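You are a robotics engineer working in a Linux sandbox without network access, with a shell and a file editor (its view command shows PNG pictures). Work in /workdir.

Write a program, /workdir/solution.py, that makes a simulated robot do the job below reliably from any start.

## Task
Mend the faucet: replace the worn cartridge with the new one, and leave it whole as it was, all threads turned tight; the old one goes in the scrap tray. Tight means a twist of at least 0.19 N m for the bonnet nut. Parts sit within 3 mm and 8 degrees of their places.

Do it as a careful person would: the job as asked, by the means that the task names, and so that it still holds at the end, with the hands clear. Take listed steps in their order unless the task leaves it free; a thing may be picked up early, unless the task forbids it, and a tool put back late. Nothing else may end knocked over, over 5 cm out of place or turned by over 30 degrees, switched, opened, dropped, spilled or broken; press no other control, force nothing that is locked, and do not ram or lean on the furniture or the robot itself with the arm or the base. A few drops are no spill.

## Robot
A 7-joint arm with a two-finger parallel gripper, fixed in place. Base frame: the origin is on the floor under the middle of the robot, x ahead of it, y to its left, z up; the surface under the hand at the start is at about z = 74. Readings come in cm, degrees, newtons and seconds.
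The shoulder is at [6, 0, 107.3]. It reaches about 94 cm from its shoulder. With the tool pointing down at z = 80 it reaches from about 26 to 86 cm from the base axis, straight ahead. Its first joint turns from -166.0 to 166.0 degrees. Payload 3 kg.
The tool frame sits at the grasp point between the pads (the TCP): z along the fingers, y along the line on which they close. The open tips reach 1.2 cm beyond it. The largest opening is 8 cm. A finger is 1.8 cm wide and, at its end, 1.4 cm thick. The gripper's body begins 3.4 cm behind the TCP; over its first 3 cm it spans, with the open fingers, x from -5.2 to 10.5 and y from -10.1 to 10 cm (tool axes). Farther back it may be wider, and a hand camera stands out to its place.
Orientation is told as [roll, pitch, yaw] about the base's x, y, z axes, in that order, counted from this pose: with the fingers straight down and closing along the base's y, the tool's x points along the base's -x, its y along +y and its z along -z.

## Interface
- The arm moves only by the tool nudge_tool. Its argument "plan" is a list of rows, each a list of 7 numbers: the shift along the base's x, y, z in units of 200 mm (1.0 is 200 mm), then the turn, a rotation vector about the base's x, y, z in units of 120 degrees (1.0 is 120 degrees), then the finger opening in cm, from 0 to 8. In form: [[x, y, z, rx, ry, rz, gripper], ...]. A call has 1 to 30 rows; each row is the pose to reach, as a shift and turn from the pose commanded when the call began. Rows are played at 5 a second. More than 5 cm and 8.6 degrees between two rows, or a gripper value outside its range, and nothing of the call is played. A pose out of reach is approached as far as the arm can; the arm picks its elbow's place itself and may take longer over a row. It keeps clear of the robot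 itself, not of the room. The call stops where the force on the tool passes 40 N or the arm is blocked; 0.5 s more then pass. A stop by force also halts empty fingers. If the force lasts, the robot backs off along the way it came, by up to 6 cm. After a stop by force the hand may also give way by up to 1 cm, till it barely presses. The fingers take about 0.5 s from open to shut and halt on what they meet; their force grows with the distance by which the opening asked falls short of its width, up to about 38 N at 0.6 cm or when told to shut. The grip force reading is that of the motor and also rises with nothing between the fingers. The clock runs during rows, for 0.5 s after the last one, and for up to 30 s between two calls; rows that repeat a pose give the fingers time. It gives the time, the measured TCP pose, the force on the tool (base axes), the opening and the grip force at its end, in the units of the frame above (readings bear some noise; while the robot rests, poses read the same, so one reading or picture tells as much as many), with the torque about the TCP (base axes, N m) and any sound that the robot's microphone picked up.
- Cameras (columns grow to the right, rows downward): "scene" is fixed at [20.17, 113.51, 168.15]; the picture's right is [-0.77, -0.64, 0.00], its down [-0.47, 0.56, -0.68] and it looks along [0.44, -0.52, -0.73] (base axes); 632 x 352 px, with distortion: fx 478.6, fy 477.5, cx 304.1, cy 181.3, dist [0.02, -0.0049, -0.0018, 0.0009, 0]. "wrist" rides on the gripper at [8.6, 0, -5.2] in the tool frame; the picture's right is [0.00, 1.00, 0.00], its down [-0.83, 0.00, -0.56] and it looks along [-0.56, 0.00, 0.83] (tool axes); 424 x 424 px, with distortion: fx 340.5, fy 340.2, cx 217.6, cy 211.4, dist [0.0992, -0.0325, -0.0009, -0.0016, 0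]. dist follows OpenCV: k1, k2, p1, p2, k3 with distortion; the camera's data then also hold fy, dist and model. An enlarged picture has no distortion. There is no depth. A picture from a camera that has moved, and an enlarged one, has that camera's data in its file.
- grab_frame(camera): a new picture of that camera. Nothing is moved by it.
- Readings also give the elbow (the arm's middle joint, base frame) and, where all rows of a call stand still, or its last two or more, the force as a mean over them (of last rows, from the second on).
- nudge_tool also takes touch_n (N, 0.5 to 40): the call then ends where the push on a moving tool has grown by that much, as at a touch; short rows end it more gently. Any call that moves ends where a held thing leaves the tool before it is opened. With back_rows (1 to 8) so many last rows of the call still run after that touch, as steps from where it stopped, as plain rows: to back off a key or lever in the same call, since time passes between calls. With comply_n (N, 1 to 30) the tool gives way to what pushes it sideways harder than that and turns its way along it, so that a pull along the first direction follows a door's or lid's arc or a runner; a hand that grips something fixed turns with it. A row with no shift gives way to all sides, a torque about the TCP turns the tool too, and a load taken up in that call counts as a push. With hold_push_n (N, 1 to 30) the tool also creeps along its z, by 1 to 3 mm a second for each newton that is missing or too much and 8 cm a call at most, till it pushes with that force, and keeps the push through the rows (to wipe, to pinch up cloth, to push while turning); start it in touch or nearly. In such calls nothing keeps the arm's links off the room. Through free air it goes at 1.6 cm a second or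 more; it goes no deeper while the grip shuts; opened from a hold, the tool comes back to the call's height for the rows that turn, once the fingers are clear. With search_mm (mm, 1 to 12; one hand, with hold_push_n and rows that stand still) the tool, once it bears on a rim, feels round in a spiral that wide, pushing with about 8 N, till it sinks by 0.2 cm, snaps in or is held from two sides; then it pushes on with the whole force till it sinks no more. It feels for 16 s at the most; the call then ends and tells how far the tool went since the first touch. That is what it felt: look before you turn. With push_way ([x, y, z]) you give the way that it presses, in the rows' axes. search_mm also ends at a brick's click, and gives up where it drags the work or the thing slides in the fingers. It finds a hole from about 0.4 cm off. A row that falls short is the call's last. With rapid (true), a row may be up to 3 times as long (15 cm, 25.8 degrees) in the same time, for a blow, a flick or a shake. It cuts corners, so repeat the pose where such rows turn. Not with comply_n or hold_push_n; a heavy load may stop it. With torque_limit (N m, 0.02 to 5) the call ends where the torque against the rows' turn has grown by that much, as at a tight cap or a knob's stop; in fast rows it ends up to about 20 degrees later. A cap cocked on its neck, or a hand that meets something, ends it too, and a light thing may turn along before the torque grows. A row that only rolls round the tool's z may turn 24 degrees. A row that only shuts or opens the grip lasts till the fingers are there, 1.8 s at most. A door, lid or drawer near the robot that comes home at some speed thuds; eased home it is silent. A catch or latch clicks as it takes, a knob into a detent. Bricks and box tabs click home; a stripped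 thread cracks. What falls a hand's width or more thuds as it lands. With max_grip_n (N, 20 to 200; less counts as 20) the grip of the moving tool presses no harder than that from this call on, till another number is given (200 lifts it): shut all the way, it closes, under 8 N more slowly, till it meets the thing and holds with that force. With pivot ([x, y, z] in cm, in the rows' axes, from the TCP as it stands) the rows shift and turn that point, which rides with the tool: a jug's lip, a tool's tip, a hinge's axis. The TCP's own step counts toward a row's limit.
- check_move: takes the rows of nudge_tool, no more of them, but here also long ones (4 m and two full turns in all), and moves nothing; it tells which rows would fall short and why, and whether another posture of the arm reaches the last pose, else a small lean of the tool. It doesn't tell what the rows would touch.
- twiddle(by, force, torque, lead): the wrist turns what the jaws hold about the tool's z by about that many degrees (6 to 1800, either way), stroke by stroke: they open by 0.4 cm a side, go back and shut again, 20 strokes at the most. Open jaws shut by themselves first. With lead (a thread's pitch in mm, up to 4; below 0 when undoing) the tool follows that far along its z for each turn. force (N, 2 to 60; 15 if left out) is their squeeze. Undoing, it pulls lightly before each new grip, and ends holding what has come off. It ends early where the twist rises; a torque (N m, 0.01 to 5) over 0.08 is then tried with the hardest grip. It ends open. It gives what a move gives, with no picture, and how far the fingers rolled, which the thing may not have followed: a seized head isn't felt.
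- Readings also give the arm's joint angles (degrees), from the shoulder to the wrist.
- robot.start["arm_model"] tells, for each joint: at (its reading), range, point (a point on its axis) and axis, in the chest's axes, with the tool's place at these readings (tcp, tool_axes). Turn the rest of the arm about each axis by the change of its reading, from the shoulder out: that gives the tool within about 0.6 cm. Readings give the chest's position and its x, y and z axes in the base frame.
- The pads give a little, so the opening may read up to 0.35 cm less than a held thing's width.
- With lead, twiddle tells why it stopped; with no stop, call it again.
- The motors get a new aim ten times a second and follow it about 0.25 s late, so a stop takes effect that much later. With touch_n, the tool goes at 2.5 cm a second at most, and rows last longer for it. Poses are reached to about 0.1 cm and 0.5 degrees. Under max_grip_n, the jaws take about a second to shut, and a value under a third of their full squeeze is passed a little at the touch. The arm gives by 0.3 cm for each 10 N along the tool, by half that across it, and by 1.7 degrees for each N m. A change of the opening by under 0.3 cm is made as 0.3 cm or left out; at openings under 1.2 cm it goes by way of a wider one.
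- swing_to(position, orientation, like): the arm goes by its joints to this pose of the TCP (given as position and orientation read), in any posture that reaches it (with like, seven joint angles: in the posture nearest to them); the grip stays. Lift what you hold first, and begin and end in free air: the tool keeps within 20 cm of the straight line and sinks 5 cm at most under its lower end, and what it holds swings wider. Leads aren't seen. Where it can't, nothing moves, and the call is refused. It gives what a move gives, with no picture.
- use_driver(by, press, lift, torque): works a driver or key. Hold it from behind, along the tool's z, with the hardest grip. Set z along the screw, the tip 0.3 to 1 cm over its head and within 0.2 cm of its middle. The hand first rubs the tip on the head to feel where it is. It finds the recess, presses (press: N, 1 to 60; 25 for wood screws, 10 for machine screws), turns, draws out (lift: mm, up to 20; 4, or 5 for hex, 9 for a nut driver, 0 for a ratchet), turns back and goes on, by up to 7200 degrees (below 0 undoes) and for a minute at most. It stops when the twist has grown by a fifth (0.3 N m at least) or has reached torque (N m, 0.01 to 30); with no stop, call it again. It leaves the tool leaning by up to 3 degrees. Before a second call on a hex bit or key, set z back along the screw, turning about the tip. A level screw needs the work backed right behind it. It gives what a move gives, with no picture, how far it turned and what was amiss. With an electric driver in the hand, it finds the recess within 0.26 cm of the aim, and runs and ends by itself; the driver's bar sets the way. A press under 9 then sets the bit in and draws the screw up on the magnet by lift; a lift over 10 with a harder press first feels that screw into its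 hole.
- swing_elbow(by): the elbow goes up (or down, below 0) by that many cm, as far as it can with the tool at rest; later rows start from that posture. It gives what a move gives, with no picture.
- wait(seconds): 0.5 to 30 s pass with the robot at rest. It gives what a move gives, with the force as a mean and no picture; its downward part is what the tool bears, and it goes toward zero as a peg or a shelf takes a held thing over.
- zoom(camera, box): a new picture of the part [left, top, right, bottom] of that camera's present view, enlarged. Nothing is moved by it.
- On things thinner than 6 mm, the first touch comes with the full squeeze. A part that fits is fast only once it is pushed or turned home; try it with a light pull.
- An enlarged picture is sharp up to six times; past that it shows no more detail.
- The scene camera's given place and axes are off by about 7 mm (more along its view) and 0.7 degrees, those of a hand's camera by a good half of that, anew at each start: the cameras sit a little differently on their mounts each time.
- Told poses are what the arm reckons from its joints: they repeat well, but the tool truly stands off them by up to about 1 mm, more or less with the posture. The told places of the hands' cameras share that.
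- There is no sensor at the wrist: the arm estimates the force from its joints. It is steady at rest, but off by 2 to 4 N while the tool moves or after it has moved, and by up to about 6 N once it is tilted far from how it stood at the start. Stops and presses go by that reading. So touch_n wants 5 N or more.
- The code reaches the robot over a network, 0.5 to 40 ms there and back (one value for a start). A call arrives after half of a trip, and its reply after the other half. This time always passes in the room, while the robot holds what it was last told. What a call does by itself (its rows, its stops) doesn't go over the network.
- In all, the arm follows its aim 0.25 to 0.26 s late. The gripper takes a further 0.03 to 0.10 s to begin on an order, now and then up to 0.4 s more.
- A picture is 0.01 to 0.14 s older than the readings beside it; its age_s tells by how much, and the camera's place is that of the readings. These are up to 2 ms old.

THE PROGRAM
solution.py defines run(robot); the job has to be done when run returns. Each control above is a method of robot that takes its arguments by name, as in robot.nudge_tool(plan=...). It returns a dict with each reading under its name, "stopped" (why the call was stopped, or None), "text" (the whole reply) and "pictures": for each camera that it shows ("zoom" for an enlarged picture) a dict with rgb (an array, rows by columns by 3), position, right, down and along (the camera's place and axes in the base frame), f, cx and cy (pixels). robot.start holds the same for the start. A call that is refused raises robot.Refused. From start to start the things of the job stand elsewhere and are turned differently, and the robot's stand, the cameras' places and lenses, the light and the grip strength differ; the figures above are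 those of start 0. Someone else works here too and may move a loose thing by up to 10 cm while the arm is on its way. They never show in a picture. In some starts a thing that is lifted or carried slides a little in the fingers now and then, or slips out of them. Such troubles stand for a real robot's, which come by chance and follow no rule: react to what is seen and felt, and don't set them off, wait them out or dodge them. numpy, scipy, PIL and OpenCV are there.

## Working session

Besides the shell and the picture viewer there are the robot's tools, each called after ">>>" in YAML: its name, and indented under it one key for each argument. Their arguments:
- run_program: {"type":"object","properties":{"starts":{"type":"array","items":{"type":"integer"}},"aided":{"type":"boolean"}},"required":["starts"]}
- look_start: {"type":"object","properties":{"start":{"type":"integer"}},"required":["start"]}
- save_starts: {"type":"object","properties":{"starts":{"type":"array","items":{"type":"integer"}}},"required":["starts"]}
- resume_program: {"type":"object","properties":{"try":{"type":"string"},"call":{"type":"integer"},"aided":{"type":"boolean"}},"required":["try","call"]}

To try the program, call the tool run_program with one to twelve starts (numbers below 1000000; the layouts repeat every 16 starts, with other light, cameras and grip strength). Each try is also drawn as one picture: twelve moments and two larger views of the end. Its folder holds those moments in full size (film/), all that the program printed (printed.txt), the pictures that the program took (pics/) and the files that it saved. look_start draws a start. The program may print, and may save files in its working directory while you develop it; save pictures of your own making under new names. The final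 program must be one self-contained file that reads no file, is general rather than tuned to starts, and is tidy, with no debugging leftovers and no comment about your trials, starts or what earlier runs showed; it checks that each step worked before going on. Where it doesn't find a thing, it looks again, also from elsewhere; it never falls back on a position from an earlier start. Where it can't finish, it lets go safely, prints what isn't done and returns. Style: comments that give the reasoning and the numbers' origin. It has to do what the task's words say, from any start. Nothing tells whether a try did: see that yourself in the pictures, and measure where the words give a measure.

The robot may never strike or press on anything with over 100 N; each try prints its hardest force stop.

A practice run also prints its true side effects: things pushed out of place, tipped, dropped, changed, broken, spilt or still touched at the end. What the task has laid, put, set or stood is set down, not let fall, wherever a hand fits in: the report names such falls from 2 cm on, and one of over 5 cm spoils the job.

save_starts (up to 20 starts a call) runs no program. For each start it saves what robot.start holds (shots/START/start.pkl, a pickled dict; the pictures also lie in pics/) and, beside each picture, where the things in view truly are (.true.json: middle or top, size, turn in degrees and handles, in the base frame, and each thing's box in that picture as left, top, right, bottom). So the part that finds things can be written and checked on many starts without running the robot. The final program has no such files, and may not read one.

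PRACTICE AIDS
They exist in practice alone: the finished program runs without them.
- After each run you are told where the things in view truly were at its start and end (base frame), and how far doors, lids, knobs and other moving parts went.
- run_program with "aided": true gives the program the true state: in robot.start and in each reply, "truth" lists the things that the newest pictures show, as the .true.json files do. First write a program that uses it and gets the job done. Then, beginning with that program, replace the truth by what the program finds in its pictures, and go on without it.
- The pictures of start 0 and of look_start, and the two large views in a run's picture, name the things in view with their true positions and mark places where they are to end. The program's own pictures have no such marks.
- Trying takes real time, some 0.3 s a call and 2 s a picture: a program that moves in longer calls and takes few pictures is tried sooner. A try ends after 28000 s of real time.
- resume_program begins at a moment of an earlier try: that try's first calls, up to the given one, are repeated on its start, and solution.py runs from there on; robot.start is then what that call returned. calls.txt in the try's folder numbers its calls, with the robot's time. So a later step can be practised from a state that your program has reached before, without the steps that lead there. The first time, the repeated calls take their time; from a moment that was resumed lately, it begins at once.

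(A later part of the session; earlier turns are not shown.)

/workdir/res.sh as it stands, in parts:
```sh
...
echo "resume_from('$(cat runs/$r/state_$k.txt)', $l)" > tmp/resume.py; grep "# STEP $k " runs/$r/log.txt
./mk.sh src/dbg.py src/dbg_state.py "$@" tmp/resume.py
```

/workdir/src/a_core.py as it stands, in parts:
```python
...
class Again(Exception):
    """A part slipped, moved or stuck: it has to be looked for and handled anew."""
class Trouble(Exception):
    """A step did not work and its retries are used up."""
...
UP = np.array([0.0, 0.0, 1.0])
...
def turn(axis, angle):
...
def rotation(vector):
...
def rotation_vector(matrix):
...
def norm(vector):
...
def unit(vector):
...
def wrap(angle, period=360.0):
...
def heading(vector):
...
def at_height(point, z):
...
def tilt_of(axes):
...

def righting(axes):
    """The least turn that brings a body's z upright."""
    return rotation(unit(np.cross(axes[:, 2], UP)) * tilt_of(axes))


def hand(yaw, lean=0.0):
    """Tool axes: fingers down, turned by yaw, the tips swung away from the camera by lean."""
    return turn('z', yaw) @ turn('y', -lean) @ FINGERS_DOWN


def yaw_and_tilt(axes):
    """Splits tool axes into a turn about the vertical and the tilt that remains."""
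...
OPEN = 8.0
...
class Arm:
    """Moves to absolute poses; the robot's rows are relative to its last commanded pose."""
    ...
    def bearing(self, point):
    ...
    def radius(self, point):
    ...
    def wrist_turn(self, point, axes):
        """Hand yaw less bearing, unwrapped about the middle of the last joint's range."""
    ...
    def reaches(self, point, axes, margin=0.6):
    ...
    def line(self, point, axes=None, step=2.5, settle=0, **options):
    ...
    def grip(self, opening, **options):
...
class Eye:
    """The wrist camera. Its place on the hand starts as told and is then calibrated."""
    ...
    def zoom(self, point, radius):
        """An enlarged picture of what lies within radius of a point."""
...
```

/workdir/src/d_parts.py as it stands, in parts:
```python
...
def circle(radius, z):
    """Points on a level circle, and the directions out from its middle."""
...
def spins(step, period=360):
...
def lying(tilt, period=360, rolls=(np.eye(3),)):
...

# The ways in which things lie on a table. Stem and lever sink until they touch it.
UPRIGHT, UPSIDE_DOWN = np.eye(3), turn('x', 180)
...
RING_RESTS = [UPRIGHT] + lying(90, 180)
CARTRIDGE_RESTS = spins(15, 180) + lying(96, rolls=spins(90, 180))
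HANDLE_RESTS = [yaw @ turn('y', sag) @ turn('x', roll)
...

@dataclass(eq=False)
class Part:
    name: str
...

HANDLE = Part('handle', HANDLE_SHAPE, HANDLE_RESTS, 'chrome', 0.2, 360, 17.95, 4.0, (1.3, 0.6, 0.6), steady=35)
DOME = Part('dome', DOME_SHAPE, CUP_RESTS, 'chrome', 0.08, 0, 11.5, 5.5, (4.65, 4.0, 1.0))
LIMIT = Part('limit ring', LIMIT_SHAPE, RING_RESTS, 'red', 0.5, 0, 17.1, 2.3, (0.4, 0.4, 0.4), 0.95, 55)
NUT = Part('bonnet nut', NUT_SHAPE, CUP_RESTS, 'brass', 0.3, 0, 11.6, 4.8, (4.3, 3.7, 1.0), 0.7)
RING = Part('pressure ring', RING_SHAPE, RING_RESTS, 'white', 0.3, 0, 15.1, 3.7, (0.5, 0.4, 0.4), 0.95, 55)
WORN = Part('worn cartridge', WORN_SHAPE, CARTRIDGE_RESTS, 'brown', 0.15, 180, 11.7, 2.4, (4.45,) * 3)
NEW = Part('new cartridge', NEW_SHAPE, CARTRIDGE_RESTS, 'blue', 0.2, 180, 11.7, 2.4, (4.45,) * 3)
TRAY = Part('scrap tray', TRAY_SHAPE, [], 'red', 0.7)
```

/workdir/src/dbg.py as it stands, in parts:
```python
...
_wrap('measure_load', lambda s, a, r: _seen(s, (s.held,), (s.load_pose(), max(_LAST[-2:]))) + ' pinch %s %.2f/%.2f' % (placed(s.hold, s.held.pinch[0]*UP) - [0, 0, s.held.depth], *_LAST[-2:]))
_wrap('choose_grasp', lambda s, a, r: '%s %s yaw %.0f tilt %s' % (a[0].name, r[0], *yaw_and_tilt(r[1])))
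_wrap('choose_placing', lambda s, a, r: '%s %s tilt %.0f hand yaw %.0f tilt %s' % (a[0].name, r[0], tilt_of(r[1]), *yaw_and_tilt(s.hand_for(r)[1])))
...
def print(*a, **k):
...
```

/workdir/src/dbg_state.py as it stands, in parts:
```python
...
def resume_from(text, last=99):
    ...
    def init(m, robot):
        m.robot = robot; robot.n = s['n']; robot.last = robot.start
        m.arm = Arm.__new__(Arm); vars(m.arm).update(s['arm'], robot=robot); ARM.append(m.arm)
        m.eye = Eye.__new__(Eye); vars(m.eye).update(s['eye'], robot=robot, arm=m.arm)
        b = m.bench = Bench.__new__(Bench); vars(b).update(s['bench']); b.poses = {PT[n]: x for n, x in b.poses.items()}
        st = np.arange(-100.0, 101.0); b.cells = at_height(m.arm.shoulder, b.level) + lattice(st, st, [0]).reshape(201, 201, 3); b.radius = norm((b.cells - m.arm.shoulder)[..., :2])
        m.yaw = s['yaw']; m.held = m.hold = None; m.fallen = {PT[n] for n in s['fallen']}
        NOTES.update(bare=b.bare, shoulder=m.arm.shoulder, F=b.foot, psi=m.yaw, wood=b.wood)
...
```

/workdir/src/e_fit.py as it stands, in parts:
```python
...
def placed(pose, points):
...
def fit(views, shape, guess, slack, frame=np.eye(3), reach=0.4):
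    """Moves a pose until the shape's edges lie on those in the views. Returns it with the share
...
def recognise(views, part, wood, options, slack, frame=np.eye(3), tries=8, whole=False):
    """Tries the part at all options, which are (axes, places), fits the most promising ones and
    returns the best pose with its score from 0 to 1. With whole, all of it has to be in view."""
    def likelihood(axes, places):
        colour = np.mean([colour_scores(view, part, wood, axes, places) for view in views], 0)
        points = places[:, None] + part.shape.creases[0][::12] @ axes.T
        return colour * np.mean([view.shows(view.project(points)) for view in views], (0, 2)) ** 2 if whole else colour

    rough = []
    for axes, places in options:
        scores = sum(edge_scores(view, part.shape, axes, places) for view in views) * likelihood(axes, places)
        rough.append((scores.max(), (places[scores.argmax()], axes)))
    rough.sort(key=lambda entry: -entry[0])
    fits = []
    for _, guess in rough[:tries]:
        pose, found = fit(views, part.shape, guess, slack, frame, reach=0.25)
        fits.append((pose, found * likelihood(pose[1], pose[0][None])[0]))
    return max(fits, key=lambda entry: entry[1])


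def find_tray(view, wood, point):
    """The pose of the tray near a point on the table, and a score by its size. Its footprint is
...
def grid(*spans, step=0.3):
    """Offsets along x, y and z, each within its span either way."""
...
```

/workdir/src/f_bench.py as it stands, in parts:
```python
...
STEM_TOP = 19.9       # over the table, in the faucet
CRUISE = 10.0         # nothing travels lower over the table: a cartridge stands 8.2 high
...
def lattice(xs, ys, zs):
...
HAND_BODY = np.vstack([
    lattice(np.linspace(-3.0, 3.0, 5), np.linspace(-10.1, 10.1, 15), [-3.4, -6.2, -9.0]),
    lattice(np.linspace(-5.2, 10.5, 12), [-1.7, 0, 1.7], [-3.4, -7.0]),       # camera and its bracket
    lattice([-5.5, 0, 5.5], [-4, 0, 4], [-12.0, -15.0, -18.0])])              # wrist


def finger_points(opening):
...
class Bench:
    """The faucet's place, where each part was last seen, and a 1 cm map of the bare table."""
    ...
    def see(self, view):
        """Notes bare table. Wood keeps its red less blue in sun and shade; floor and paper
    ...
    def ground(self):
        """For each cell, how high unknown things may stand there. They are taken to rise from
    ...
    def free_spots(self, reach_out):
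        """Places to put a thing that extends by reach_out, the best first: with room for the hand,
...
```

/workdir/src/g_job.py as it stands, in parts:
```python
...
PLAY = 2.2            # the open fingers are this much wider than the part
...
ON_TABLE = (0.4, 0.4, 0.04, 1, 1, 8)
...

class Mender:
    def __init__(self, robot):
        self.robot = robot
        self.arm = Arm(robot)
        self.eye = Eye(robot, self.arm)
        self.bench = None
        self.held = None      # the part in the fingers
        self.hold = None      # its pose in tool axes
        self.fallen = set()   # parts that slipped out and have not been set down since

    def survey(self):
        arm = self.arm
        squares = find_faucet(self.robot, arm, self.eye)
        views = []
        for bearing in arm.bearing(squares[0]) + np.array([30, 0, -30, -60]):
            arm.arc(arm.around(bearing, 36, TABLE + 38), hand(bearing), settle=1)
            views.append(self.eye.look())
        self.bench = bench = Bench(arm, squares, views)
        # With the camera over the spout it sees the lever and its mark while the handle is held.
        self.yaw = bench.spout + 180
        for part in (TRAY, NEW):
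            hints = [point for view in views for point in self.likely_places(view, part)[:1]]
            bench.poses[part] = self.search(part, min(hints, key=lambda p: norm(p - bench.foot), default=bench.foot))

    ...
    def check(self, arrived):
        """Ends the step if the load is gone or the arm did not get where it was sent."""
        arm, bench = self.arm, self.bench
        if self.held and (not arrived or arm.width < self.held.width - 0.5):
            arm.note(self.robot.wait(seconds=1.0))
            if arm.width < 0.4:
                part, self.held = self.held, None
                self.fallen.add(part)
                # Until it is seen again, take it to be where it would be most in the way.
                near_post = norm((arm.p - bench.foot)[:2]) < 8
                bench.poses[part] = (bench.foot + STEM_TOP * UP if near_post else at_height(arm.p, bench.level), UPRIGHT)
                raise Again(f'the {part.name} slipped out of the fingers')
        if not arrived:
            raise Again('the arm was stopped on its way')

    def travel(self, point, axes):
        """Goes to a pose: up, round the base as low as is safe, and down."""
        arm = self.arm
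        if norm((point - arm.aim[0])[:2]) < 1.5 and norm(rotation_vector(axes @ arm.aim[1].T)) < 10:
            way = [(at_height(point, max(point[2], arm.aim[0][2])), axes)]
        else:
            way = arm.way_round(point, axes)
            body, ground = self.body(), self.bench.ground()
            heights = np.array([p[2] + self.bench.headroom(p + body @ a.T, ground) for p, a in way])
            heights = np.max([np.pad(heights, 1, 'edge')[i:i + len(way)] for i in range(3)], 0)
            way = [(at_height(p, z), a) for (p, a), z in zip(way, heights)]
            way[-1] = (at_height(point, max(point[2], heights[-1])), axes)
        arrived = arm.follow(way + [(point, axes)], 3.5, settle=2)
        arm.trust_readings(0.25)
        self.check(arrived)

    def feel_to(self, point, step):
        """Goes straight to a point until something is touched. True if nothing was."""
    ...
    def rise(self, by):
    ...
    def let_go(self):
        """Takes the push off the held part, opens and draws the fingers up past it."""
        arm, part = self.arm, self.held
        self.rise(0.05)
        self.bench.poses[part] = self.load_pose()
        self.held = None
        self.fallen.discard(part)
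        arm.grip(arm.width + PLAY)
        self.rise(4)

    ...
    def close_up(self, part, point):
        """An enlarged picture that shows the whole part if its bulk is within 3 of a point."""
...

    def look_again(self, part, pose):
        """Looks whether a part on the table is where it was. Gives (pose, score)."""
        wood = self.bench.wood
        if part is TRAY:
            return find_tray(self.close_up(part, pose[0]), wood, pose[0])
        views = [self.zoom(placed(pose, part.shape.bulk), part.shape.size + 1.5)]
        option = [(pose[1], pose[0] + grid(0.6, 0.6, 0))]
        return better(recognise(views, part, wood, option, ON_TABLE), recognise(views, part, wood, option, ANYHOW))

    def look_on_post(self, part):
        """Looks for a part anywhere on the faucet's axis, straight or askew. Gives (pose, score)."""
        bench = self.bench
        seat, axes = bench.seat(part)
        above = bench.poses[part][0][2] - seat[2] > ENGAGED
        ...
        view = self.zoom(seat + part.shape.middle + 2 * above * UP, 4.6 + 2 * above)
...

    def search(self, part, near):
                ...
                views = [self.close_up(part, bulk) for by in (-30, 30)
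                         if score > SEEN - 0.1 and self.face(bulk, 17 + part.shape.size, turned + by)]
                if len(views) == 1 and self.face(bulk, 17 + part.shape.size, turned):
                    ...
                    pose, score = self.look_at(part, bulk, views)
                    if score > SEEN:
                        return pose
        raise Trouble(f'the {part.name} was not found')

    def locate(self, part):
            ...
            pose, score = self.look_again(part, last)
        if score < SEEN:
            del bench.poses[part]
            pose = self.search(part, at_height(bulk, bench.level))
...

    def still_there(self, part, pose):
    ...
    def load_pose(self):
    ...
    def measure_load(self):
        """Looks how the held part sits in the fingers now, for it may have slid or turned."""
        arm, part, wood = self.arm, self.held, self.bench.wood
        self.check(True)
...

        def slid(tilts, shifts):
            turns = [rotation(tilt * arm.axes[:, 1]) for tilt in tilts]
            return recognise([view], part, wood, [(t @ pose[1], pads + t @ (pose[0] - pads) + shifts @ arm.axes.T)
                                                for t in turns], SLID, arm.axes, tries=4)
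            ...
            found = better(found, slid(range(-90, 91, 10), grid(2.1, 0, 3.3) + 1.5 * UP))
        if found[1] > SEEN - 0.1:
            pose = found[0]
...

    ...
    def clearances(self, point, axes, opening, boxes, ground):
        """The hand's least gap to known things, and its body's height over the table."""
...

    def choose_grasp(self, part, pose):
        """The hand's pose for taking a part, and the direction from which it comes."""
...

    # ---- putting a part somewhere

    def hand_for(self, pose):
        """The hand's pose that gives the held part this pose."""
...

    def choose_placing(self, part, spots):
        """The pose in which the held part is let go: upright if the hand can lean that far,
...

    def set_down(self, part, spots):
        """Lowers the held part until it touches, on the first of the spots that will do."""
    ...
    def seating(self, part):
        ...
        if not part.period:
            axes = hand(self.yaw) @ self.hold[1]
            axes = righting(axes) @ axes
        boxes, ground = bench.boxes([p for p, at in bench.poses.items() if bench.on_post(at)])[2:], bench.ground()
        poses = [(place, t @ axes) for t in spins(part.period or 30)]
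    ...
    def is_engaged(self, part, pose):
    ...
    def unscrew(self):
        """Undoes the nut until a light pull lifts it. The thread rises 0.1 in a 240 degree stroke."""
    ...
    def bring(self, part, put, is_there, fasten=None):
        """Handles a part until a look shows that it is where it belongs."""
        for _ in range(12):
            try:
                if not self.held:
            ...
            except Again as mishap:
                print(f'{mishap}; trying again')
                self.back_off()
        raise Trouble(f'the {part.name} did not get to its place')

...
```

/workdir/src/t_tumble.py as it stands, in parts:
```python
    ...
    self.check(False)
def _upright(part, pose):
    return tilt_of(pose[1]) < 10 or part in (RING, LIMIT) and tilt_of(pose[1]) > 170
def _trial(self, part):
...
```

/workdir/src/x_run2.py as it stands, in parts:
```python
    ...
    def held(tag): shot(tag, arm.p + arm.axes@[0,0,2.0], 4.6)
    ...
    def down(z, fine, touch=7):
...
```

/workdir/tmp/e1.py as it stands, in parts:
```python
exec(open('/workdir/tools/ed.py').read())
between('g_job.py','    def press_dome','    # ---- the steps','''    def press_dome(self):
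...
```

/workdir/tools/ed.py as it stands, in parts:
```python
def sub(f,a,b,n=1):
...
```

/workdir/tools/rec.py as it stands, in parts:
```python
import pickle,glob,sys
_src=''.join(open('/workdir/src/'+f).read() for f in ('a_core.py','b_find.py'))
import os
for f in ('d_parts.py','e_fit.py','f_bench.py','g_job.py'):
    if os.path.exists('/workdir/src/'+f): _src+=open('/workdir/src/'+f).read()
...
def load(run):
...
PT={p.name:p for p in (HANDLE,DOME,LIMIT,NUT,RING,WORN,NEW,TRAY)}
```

View /workdir/tmp/m.png

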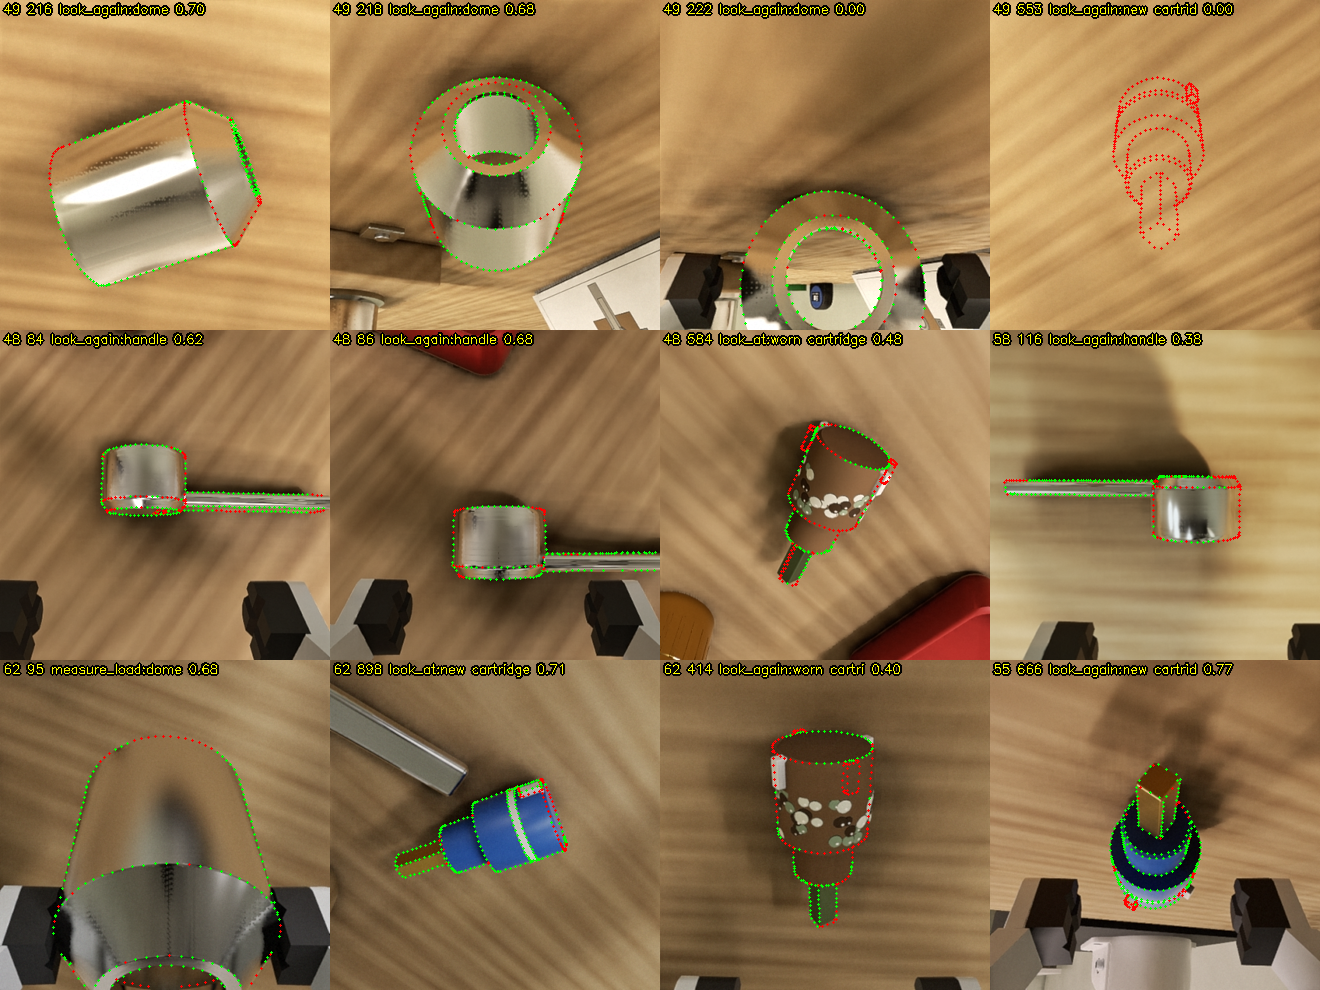

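```bash
cd /workdir && cat >> tools/rec.py <<'E'
def mender_at(run,k,upto):
    import base64,zlib
    s=pickle.loads(zlib.decompress(base64.b64decode(open(f'/workdir/runs/{run}/state_{k}.txt').read())))
    m=Mender.__new__(Mender); m.arm=Arm.__new__(Arm); vars(m.arm).update(s['arm']); m.eye=Eye.__new__(Eye); vars(m.eye).update(s['eye'],arm=m.arm)
    b=m.bench=Bench.__new__(Bench); vars(b).update(s['bench']); b.poses={PT[n]:x for n,x in b.poses.items()}
    st=np.arange(-100.,101.); b.cells=at_height(m.arm.shoulder,b.level)+lattice(st,st,[0]).reshape(201,201,3); b.radius=norm((b.cells-m.arm.shoulder)[...,:2])
    m.yaw=s['yaw']; m.held=m.hold=None; m.fallen=set(); m.failed=[]
    V,N=load(run); V=[v for v in V if s['n']<v.n<=upto]
    for v in V:
        if 'measure' not in v.where: b.see(v)
    return m,V
E
cat > tmp/b1.py <<'E'
exec(open('/workdir/tools/rec.py').read())
for run,k,n in (('030_start62',1,86),('030_start62',7,899),('030_start49',7,561),('030_start48',1,82),('030_start58',1,114)):
    m,V=mender_at(run,k,n); v=[v for v in V if v.info][-1]; part=PT[v.info[0]]; pose=v.info[1]; arm,bench=m.arm,m.bench
    print(run,part.name,v.n,pose[0],'r %.0f bearing %.0f'%(arm.radius(pose[0]),arm.bearing(pose[0])),'foot',bench.foot)
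    stance=int(round(tilt_of(pose[1])/90)); pinch=placed(pose,part.pinch[stance]*UP)
    yaws=heading(pose[1][:,0])+np.array([90,270]) if part is HANDLE else heading(pose[1][:,2])+np.array([0,180])
    boxes=bench.boxes([part]); ground=bench.ground(); lowest=placed(pose,part.shape.points)[:,2].min()
    for yaw,lean in product(yaws,(-20,0,20)):
        axes=hand(yaw,lean); point=pinch-part.depth*axes[:,2]; tl=lowest+.15-(point+finger_points(0)@axes.T)[:,2].min(); point=point+max(tl,0)*UP
        way=[point-b*axes[:,2] for b in (0,4,8)]
        print('  wrist %.0f lean %d low %.2f'%(arm.wrist_turn(point,axes),lean,tl),[int(arm.reaches(p,axes)) for p in way],np.min([m.clearances(p,axes,part.width+PLAY,boxes,ground) for p in way],0))
E
python3 tmp/b1.py; python3 tools/lg.py 030_start62 'nut met' 7 2;  python3 tools/lg.py 030_start55 'nut met' 5 2; grep -c . runs/030_start48/log.txt; grep 'T worn' runs/030_start48/log.txt | tail -3
```

```text
030_start62 dome 84 [10.02 70.03 85.42] r 70 bearing 87 foot [10.04 70.01 73.97]
  wrist 184 lean -20 low -3.64 [1, 1, 1] [-1.31 18.08]
  wrist 184 lean 0 low -3.91 [1, 1, 1] [-0.56 19.76]
  wrist 184 lean 20 low -3.64 [1, 1, 0] [-0.63 16.27]
  wrist 4 lean -20 low -3.64 [1, 1, 0] [-0.63 18.08]
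  wrist 4 lean 0 low -3.91 [1, 1, 1] [-0.56 19.76]
  wrist 4 lean 20 low -3.64 [1, 1, 1] [-1.31 16.27]
030_start62 new cartridge 898 [-11.66  51.77  75.78] r 55 bearing 109 foot [10.04 70.01 73.97]
  wrist -36 lean -20 low -0.71 [1, 1, 1] [-0.64  3.74]
  wrist -36 lean 0 low -0.99 [1, 1, 1] [-0.69  5.76]
  wrist -36 lean 20 low -0.71 [1, 1, 1] [-0.73  1.93]
  wrist 144 lean -20 low -0.71 [1, 1, 1] [-0.73  3.74]
  wrist 144 lean 0 low -0.99 [1, 1, 1] [-0.69  5.76]
  wrist 144 lean 20 low -0.71 [1, 1, 1] [-2.02  1.93]
030_start49 new cartridge 560 [52.68 66.54 75.83] r 81 bearing 55 foot [19.98 70.03 74.04]
  wrist -81 lean -20 low -0.72 [0, 0, 0] [6.09 3.72]
  wrist -81 lean 0 low -0.99 [0, 0, 0] [4.02 5.74]
  wrist -81 lean 20 low -0.72 [0, 0, 0] [2.29 1.91]
  wrist 99 lean -20 low -0.72 [0, 0, 0] [5.08 3.72]
  wrist 99 lean 0 low -0.99 [0, 0, 0] [7.08 5.74]
  wrist 99 lean 20 low -0.72 [0, 0, 0] [8.57 1.91]
030_start48 handle 82 [42.74 45.91 75.83] r 59 bearing 51 foot [65.07 49.89 73.9 ]
  wrist -107 lean -20 low -0.99 [0, 0, 0] [-0.89  3.92]
  wrist -107 lean 0 low -1.26 [0, 0, 0] [-0.73  5.94]
  wrist -107 lean 20 low -0.99 [0, 0, 0] [0.67 2.11]
  wrist 73 lean -20 low -0.99 [1, 1, 1] [0.67 3.92]
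  wrist 73 lean 0 low -1.26 [1, 1, 1] [-0.73  5.94]
  wrist 73 lean 20 low -0.99 [1, 1, 1] [-0.89  2.11]
030_start58 handle 114 [53.2  34.76 75.96] r 59 bearing 36 foot [70.   45.   73.98]
  wrist 143 lean -20 low -1.10 [1, 1, 1] [1.29 3.95]
  wrist 144 lean 0 low -1.37 [1, 1, 1] [-0.26  5.97]
  wrist 144 lean 20 low -1.10 [1, 1, 1] [-1.51  2.14]
  wrist -36 lean -20 low -1.10 [1, 1, 1] [-1.51  3.95]
  wrist -36 lean 0 low -1.37 [1, 1, 1] [-0.26  5.97]
  wrist -37 lean 20 low -1.10 [1, 1, 1] [1.29 2.14]
# choose_placing bonnet nut [25.92 52.16 74.15] tilt 4 hand yaw 120 tilt [-0. 65.  0.]
237 travel<set_down<park<_trial<one  t 402.7 p [25.8 52.44 82.95] o [0.0 65.2 120.0] F [1.2 -0.5 -1.1] Tz -0.04 w 4.68 39.1
T bonnet nut [26.0 52.0 81.5] yaw -7.0 tilt 5
238 feel_to<set_down<park<_trial {touch_n: 7.0} t 404.2 p [26.01 52.59 81.86] o [-0.9 65.1 119.1] F [-0.7 0.7 -1.9] Tz 0.01 w 4.68 39.3 STOP stopped in row 5: the arm was blocked (hand on so
T bonnet nut [26.2 52.2 80.4] yaw -7.0 tilt 5
239 rise<set_down<park<_trial  t 405.3 p [25.96 52.59 85.8] o [-0.7 65.1 119.2] F [0.1 0.5 -2.5] Tz 0.13 w 4.68 39.4
T bonnet nut [26.2 52.2 84.3] yaw -7.0 tilt 5
# PRINT the bonnet nut met something on its way down; trying again
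240 back_off<_trial<one  t 406.1 p [25.89 52.62 86.76] o [-0.8 65.1 119.2] F [0.1 0.0 -2.9] Tz -0.15 w 4.68 39.1
T bonnet nut [38.1 40.0 81.8] yaw 174.0 tilt 15
547 feel_to<set_down<park<_trial {touch_n: 7.0} t 844.2 p [38.23 40.2 83.24] o [-0.3 69.9 29.8] F [-1.1 -1.6 0.8] Tz -0.16 w 4.68 34.3 STOP stopped in row 2: the force on the tool changed by
T bonnet nut [38.0 40.1 81.7] yaw 175.0 tilt 15
548 rise<set_down<park<_trial  t 845.3 p [38.24 40.09 87.23] o [-0.1 70.0 30.0] F [1.5 -1.1 -1.8] Tz -0.3 w 4.68 34.3
T bonnet nut [38.1 40.0 85.7] yaw 175.0 tilt 15
# PRINT the bonnet nut met something on its way down; trying again
549 back_off<_trial<one  t 846.0 p [38.26 40.08 88.28] o [0.0 70.0 30.0] F [2.1 -0.9 -3.1] Tz -0.29 w 4.68 34.0
1310
         T worn cartridge [65.0, 50.0, 89.8] yaw -90.0 tilt 0
         T worn cartridge [45.7, 16.0, 75.8] yaw -89.0 tilt 90
```

```bash
cd /workdir && cat > tmp/e2.py <<'E'
exec(open('/workdir/tools/ed.py').read())
between('a_core.py','def righting','def hand(','''def turn_onto(a, b):
    """The least turn that takes one direction onto another."""
    return rotation(unit(np.cross(a, b)) * np.degrees(np.arccos(np.clip(a @ b, -1, 1))))


def righted(axes):
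    return turn_onto(axes[:, 2], UP) @ axes


def angle_between(axes, other):
    return norm(rotation_vector(axes @ other.T))


''')
sub('d_parts.py','spins(15, 180) + lying(96, rolls=spins(90, 180))','spins(15, 180) + lying(91, rolls=spins(60, 180))')
sub('d_parts.py','# The ways in which things lie on a table. Stem and lever sink until they touch it.','# The ways in which things lie on a table. On its side, the handle sinks until the lever touches.')
sub('d_parts.py','steady=35)','steady=28)')
sub('d_parts.py','2.4, (4.45,) * 3)','2.4, (4.45, 4.75, 4.45))',2)
sub('f_bench.py','''    lattice([-5.5, 0, 5.5], [-4, 0, 4], [-12.0, -15.0, -18.0])])              # wrist
''','''    *(circle(radius, z)[0][::12] for radius, z in ((5.5, -13), (6, -17), (10, -21), (6, -27)))])    # wrist
''')
sub('e_fit.py','''    returns the best pose with its score from 0 to 1. With whole, all of it has to be in view."""
    def likelihood(axes, places):
''','''    returns the best pose with its score from 0 to 1. Colour counts if the wood's tint is given.
    With whole, all of the part has to be in view."""
    def likelihood(axes, places):
        if wood is None:
            return np.ones(len(places))
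''')
between('g_job.py','SEEN = ','TOUCH =','''# Scores of a fit. Parts that are there score from 0.45 (brown or chrome, lying on wood) to 0.9.
# Other things pass for them with up to 0.4 from one side, and with less from two.
SEEN, SEEN_TWICE, STILL_SEEN = 0.45, 0.4, 0.3
''')
sub('g_job.py','''        self.hold = None      # its pose in tool axes
''','''        self.hold = None      # its pose in tool axes
        self.gripped = 0.0    # the opening at which it was taken
        self.mishaps = []     # the hand's poses where the present step went wrong
''')
sub('g_job.py','arm.width < self.held.width - 0.5','arm.width < self.gripped - 0.5')
sub('g_job.py','norm(rotation_vector(axes @ arm.aim[1].T)) < 10','angle_between(axes, arm.aim[1]) < 10')
between('g_job.py','    def look_again','    def look_on_post','''    def look_again(self, part, pose):
        """Looks whether a part on the table is where it was. Gives (pose, score)."""
        if part is TRAY:
            return find_tray(self.close_up(part, pose[0]), self.bench.wood, pose[0])
        view = self.zoom(placed(pose, part.shape.bulk), part.shape.size + 1.5)
        return recognise([view], part, None, [(pose[1], pose[0] + grid(0.6, 0.6, 0))], ON_TABLE)

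''')
sub('g_job.py','''                    if score > SEEN:
                        return pose''','''                    if score > SEEN_TWICE:
                        return pose''')
sub('g_job.py','if score > SEEN - 0.1 and self.face','if score > STILL_SEEN and self.face')
sub('g_job.py','''        if score < SEEN:
            raise Again''','''        if score < STILL_SEEN:
            raise Again''')
sub('g_job.py','arm, part, wood = self.arm, self.held, self.bench.wood','arm, part = self.arm, self.held')
sub('g_job.py','recognise([view], part, wood, ','recognise([view], part, None, ',2)
sub('g_job.py','if found[1] > SEEN - 0.1:','if found[1] > STILL_SEEN:')
between('g_job.py','    def choose_grasp','    # ---- putting a part','''    def grasp_angles(self, part, pose):
        """Ways to turn the hand for taking a part, as (effort, axes), the easiest first."""
        lever, top = pose[1][:, 0], pose[1][:, 2]
        stance = stance_of(pose[1])
        # With the camera over the handle's lever, it sees lever and mark while the handle is held.
        best = heading(top) if stance == LYING else heading(lever) + 180 if part is HANDLE else self.yaw
        leans = [0] if self.bench.on_post(pose) else range(-45, 46, 15 if stance == STANDING else 5)
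        rolls = (0, 12, -12, 22, -22) if stance == LYING else [0]
        ways = []
        for turned, lean, roll in product(range(-180, 180, 15), leans, rolls):
            axes = rotation(roll * top) @ hand(best + turned, lean)
            # The hand can lean far with its camera up, but little with it down. So a part that has
            # to be stood up is taken with its top toward the camera, and as near the palm as may be.
            swing = np.degrees(np.arctan2(top @ axes[:, 0], -top @ axes[:, 2]))
            effort = abs(lean) if stance == STANDING or part is WORN else max(swing, -1.7 * swing)
            if stance == LYING:
                # Taken askew, it turns between the pads and may only be good for moving it.
                effort += abs(roll) + 3 * abs(wrap(turned, 180))
            elif part is HANDLE:
                # Upside down, it rolls over as the hand leans if the fingers close along the lever.
                effort += 0.3 * abs(turned) if stance == STANDING else 2 * abs(wrap(turned + 90, 180))
            ways.append((effort + 0.02 * abs(wrap(best + turned - self.yaw)), axes))
        return sorted(ways, key=lambda way: way[0])

    def choose_grasp(self, part, pose):
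        """The hand's pose for taking a part, and the width that then lies between the fingers."""
        arm, bench = self.arm, self.bench
        boxes = bench.boxes([p for p, at in bench.poses.items() if p is part or bench.on_post(pose) and bench.on_post(at)])
        ground = bench.ground()
        points = placed(pose, part.shape.points)
        pinch = placed(pose, part.pinch[stance_of(pose[1])] * UP)
        least, grasp = np.inf, None
        for effort, axes in self.grasp_angles(part, pose):
            if effort > least:
                break
            point = pinch - part.depth * axes[:, 2]
            too_low = points[:, 2].min() + 0.15 - (point + finger_points(part.width) @ axes.T)[:, 2].min()
            point = point + max(too_low, 0) * UP
            x, y, z = ((points - point) @ axes).T
            between = y[(abs(x) < 1.0) & (z < 1.2)]
            if too_low > 0.45 or not between.size or np.ptp(between) > OPEN - 1 or (z[abs(x) < 3] < -3.3).any():
                continue
            point, width = point + (between.min() + between.max()) / 2 * axes[:, 1], np.ptp(between)
            way = [point - back * axes[:, 2] for back in (0, 4, 8)]
            way.append(at_height(way[-1], max(way[-1][2], bench.level + CRUISE + 5)))
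            if not all(arm.reaches(p, axes) for p in way):
                continue
            gap, height = np.min([self.clearances(p, axes, min(width + PLAY, OPEN), boxes, ground) for p in way], 0)
            failures = sum(norm(p - point) < 8 and angle_between(a, axes) < 20 for p, a in self.mishaps)
            effort += 60 * max(1.5 - gap, 0) + 25 * abs(width - part.width) + 40 * failures
            if gap > -0.3 and height > 0.6 and effort < least:
                least, grasp = effort, (point, axes, width)
        if grasp is None:
            raise Trouble(f'the hand cannot get at the {part.name}')
        return grasp

    def pick(self, part, pose):
        arm, bench = self.arm, self.bench
        point, axes, width = self.choose_grasp(part, pose)
        on_post = bench.on_post(pose)
        # The tips come level with the part's top when the hand is this far back.
        clear = 1.2 + ((point - placed(pose, part.shape.points)) @ axes[:, 2]).max()
        arm.opening = min(width + PLAY, OPEN)
        self.travel(point - (clear + 4.5) * axes[:, 2], axes)
        for back in (clear + 0.7, 0):
            if not on_post:
                seen = self.still_there(part, pose)
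                point, pose = point + placed(seen, part.shape.middle) - placed(pose, part.shape.middle), seen
            if not self.feel_to(point - back * axes[:, 2], 0.4):
                raise Again(f'the hand met something over the {part.name}')
        if not on_post:
            pose = self.still_there(part, pose)
        hold = squeezed(part, (arm.axes.T @ (pose[0] - arm.p), arm.axes.T @ pose[1]))
        arm.grip(0, max_grip_n=200)
        if not min(width, part.width) - 0.5 < arm.width < width + 0.5:
            raise Again(f'the fingers missed the {part.name}')
        if part is NUT and self.is_engaged(part, pose):
            self.unscrew()
        self.held, self.hold, self.gripped = part, hold, arm.width
        del bench.poses[part]
        if on_post:
            self.check(arm.line(at_height(arm.aim[0], arm.p[2] + 1.5), step=0.3))
            lowest = placed(self.load_pose(), part.shape.points)[:, 2].min()
            self.rise(max(bench.level + (14.5 if part in (WORN, NEW) else STEM_TOP + 1.5) - lowest, 0))
        else:
            self.check(arm.line(arm.aim[0] - 6 * axes[:, 2], step=1.5))

''')
sub('g_job.py','''class Mender:
''','''def squeezed(part, pose):
    """A part's pose in tool axes once the pads have centred it and squared it up."""
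    top = pose[1][:, 2]
    spin = turn_onto(top, unit(top * ([1, 0, 1] if abs(top[1]) < 0.8 else [0, 1, 0])))
    pads = part.depth * UP
    place, axes = pads + spin @ (pose[0] - pads), spin @ pose[1]
    return place - placed((place, axes), part.shape.middle) * [0, 1, 0], axes


class Mender:
''')
sub('d_parts.py','''@dataclass(eq=False)
''','''STANDING, LYING, INVERTED = range(3)


def stance_of(axes):
    return round(tilt_of(axes) / 90)


@dataclass(eq=False)
''')
between('g_job.py','    def choose_placing','    def set_down','''    def stances(self, part):
        """The axes that leaning the hand can give the held part, the most welcome first: upright,
        else on its side or upside down, from where another grasp can stand it up."""
        ranked = []
        for lean in range(-70, 46, 5):
            axes = hand(self.yaw, lean) @ self.hold[1]
            tilt = tilt_of(axes)
            lever_level = part is not HANDLE or abs(axes[2, 0]) < 0.25
            if tilt < part.steady:
                rank, axes = tilt, righted(axes) if tilt < 4 else axes
            elif part in (RING, LIMIT) and tilt > 180 - part.steady:      # alike on both sides
                rank = 180 - tilt
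            elif lever_level and abs(tilt - 91) < 14:
                rank = abs(tilt - 91) + (0 if part is WORN else 100)
            else:
                rank = (200 if lever_level else 400) + 180 - tilt
            ranked.append((rank + 0.1 * abs(lean), axes))
        return [axes for _, axes in sorted(ranked, key=lambda entry: entry[0])]

    def handy_turn(self, part, axes, spot):
        """By how much to turn a part that is put on a spot, so that its next grasp is easy."""
        bearing = self.arm.bearing(spot)
        if stance_of(axes) == LYING:
            return bearing + 180 - heading(axes[:, 2])
        if part is HANDLE:
            return (self.bench.spout if stance_of(axes) == STANDING else bearing + 90) - heading(axes[:, 0])
        return 0

    def choose_placing(self, part, spots):
        """The pose in which the held part is let go."""
        arm, bench = self.arm, self.bench
        boxes, ground = bench.boxes(), bench.ground()
        spots = sorted(spots, key=lambda spot: sum(norm((p - spot)[:2]) < 8 for p, _ in self.mishaps))
        for stance in self.stances(part):
            lowest = (part.shape.points @ stance.T)[:, 2].min()
            point, tool = self.hand_for((-lowest * UP, stance))
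            if min((point + HAND_BODY @ tool.T)[:, 2].min() - 0.4, (point + finger_points(0) @ tool.T)[:, 2].min()) < 0:
                continue
            for turned, spot in product(sorted(range(-150, 181, 30), key=abs), spots):
                axes = turn('z', self.handy_turn(part, stance, spot) + turned) @ stance
                pose = spot - at_height(axes @ part.shape.middle, lowest), axes
                point, tool = self.hand_for(pose)
                if arm.reaches(point, tool) and arm.reaches(point + (CRUISE + 2) * UP, tool):
                    gap, height = self.clearances(point, tool, min(arm.width + PLAY, OPEN), boxes, ground)
                    if min(gap, height + 0.4, *(box.gap(placed(pose, part.shape.points)).min() for box in boxes)) > 0.7:
                        return pose
        raise Trouble(f'there is no room to put the {part.name}')

''')
sub('g_job.py','''            axes = hand(self.yaw) @ self.hold[1]
            axes = righting(axes) @ axes
''','''            axes = righted(hand(self.yaw) @ self.hold[1])
''')
sub('g_job.py','''        for _ in range(12):
            try:''','''        self.mishaps = []
        for _ in range(12):
            try:''')
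sub('g_job.py','''                print(f'{mishap}; trying again')
''','''                print(f'{mishap}; trying again')
                self.mishaps.append((self.arm.p, self.arm.axes))
''')
sub('g_job.py','''        # With the camera over the spout it sees the lever and its mark while the handle is held.
        self.yaw = bench.spout + 180
''','''        self.yaw = bench.spout + 180      # the hand's usual turn: its camera over the spout
''')
sub('dbg.py',"(a[0].name, r[0], *yaw_and_tilt(r[1])))","(a[0].name, r[0], *yaw_and_tilt(r[1])) + ' w %.2f' % r[2])")
sub('dbg_state.py',"m.held = m.hold = None;","m.held = m.hold = None; m.mishaps = [];")
sub('t_tumble.py',"return tilt_of(pose[1]) < 10 or","return part is WORN and COUNT.append(1) is None and len(COUNT) > 1 or tilt_of(pose[1]) < 10 or")
sub('t_tumble.py',"def _upright","COUNT = []\ndef _upright")
E
python3 tmp/e2.py; sed -i 's/m.failed=\[\]/m.mishaps=[]/' tools/rec.py; cat > tmp/b2.py <<'E'
exec(open('/workdir/tools/rec.py').read())
import time
for run,k,n in (('030_start62',1,81),('030_start62',1,86),('030_start62',7,899),('030_start49',7,561),('030_start48',1,82),('030_start58',1,114),('030_start55',7,661),('030_start51',1,161),('030_start51',1,84),('030_start58',1,59),('030_start58',7,640)):
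    m,V=mender_at(run,k,n); v=[v for v in V if v.info][-1]; part=PT[v.info[0]]; pose=v.info[1]; arm,bench=m.arm,m.bench
    t0=time.time(); print(run,part.name,v.n,pose[0],'t%.0f'%tilt_of(pose[1]),end=' ')
    try:
        point,axes,w=m.choose_grasp(part,pose); print('wrist %.0f'%arm.wrist_turn(point,axes),yaw_and_tilt(axes)[1].round(),'w %.2f'%w,'%.1fs'%(time.time()-t0),end=' ')
        m.held=part; m.hold=squeezed(part,(axes.T@(pose[0]-point),axes.T@pose[1])); arm.width=w; bench.poses.pop(part,None)
        p=m.choose_placing(part,bench.free_spots(0*UP)); pt,tl=m.hand_for(p); print('-> t%.0f'%tilt_of(p[1]),'wrist %.0f'%arm.wrist_turn(pt,tl),yaw_and_tilt(tl)[1].round(),'%.1fs'%(time.time()-t0))
    except Trouble as e: print(e)
E
python3 tmp/b2.py; grep 'T trim' runs/030_start48/log.txt | tail -3
```

```text
030_start62 handle 78 [ 0.98 56.95 76.25] t177 wrist -26 [ -0. -25.   0.] w 4.00 0.3s -> t177 wrist -45 [  0. -25.   0.] 0.3s
030_start62 dome 84 [10.02 70.03 85.42] t0 wrist 3 [0. 0. 0.] w 5.50 0.0s -> t0 wrist -10 [ 0.  0. -0.] 0.1s
030_start62 new cartridge 898 [-11.66  51.77  75.78] t91 wrist 145 [22.  5.  0.] w 2.40 1.7s -> t91 wrist -0 [-0.  5. -0.] 1.7s
030_start49 new cartridge 560 [52.68 66.54 75.83] t91 wrist 101 [-12. -15.  -0.] w 2.39 0.1s -> t6 wrist 30 [-0. 70.  0.] 0.1s
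030_start48 handle 82 [42.74 45.91 75.83] t89 wrist 77 [13. 34. -0.] w 4.33 0.1s -> t49 wrist 180 [-0. -5. -0.] 0.2s
030_start58 handle 114 [53.2  34.76 75.96] t91 wrist 143 [ 0. 25. -0.] w 4.00 0.2s -> t91 wrist 0 [ 0. 25. -0.] 0.3s
030_start55 new cartridge 661 [46.18 20.98 75.79] t91 wrist 181 [ -0. -25.  -0.] w 2.39 0.1s -> t0 wrist -27 [-0. 66. -0.] 0.1s
030_start51 handle 161 [39.67 55.11 75.89] t90 wrist 49 [  0. -10.   0.] w 4.00 0.1s -> t90 wrist -0 [ -0. -10.  -0.] 0.1s
030_start51 handle 84 [38.73 49.02 76.6 ] t178 wrist 36 [0. 0. 0.] w 4.01 0.2s -> t179 wrist 15 [ 0. -0. -0.] 0.2s
030_start58 handle 58 [70.16 45.01 92.  ] t3 wrist -35 [0. 0. 0.] w 3.99 0.0s -> t0 wrist -27 [-0.  3. -0.] 0.1s
030_start58 new cartridge 634 [82.7  31.42 73.93] t1 wrist -22 [ -0. -15.  -0.] w 2.40 0.0s -> t0 wrist -18 [  0. -16.  -0.] 0.1s
         T trim dome [62.6, 17.5, 84.7] yaw -67.0 tilt 48
         T trim dome [74.4, 22.6, 77.4] yaw -67.0 tilt 132
         T trim dome [74.4, 22.6, 77.3] yaw -67.0 tilt 131
```

```bash
cd /workdir; ls; ls src tools tmp | head -100; wc -l src/*.py; cat mk.sh res.sh
```

```text
__pycache__
build.sh
dev
mk.sh
pics
res.sh
runs
shots
solution.py
src
start0
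tmp
tools
src:
a_core.py
b_find.py
d_parts.py
dbg.py
dbg_state.py
e_fit.py
f_bench.py
g_job.py
t_tumble.py
x_dome.py
x_run1.py
x_run2.py

tmp:
a.py
a1.py
a2.py
a3.py
a4.py
a5.py
a6.py
a7.py
a8.py
a9.py
b.py
b1.py
b2.py
c.py
cal.py
depth.pkl
e1.py
e2.py
h.py
h388.png
h71.png
m.png
m2.png
o1
o2
s.py

tools:
ed.py
lg.py
mont.py
prof.py
rec.py
rot.py
show.py
slips.py
summ.py
tr.py
  330 src/a_core.py
  105 src/b_find.py
  158 src/d_parts.py
   90 src/dbg.py
   30 src/dbg_state.py
  227 src/e_fit.py
  153 src/f_bench.py
  635 src/g_job.py
   35 src/t_tumble.py
   13 src/x_dome.py
   10 src/x_run1.py
  134 src/x_run2.py
 1920 total
#!/bin/bash
# mk.sh [extra files]: development build
cd /workdir; ./build.sh src/a_core.py src/b_find.py src/d_parts.py src/e_fit.py src/f_bench.py src/g_job.py "$@"
#!/bin/bash
# res.sh RUN STEP LAST [extra files]: build a program that resumes a run at a step
cd /workdir; r=$1; k=$2; l=$3; shift 3
echo "resume_from('$(cat runs/$r/state_$k.txt)', $l)" > tmp/resume.py; grep "# STEP $k " runs/$r/log.txt
./mk.sh src/dbg.py src/dbg_state.py "$@" tmp/resume.py
```

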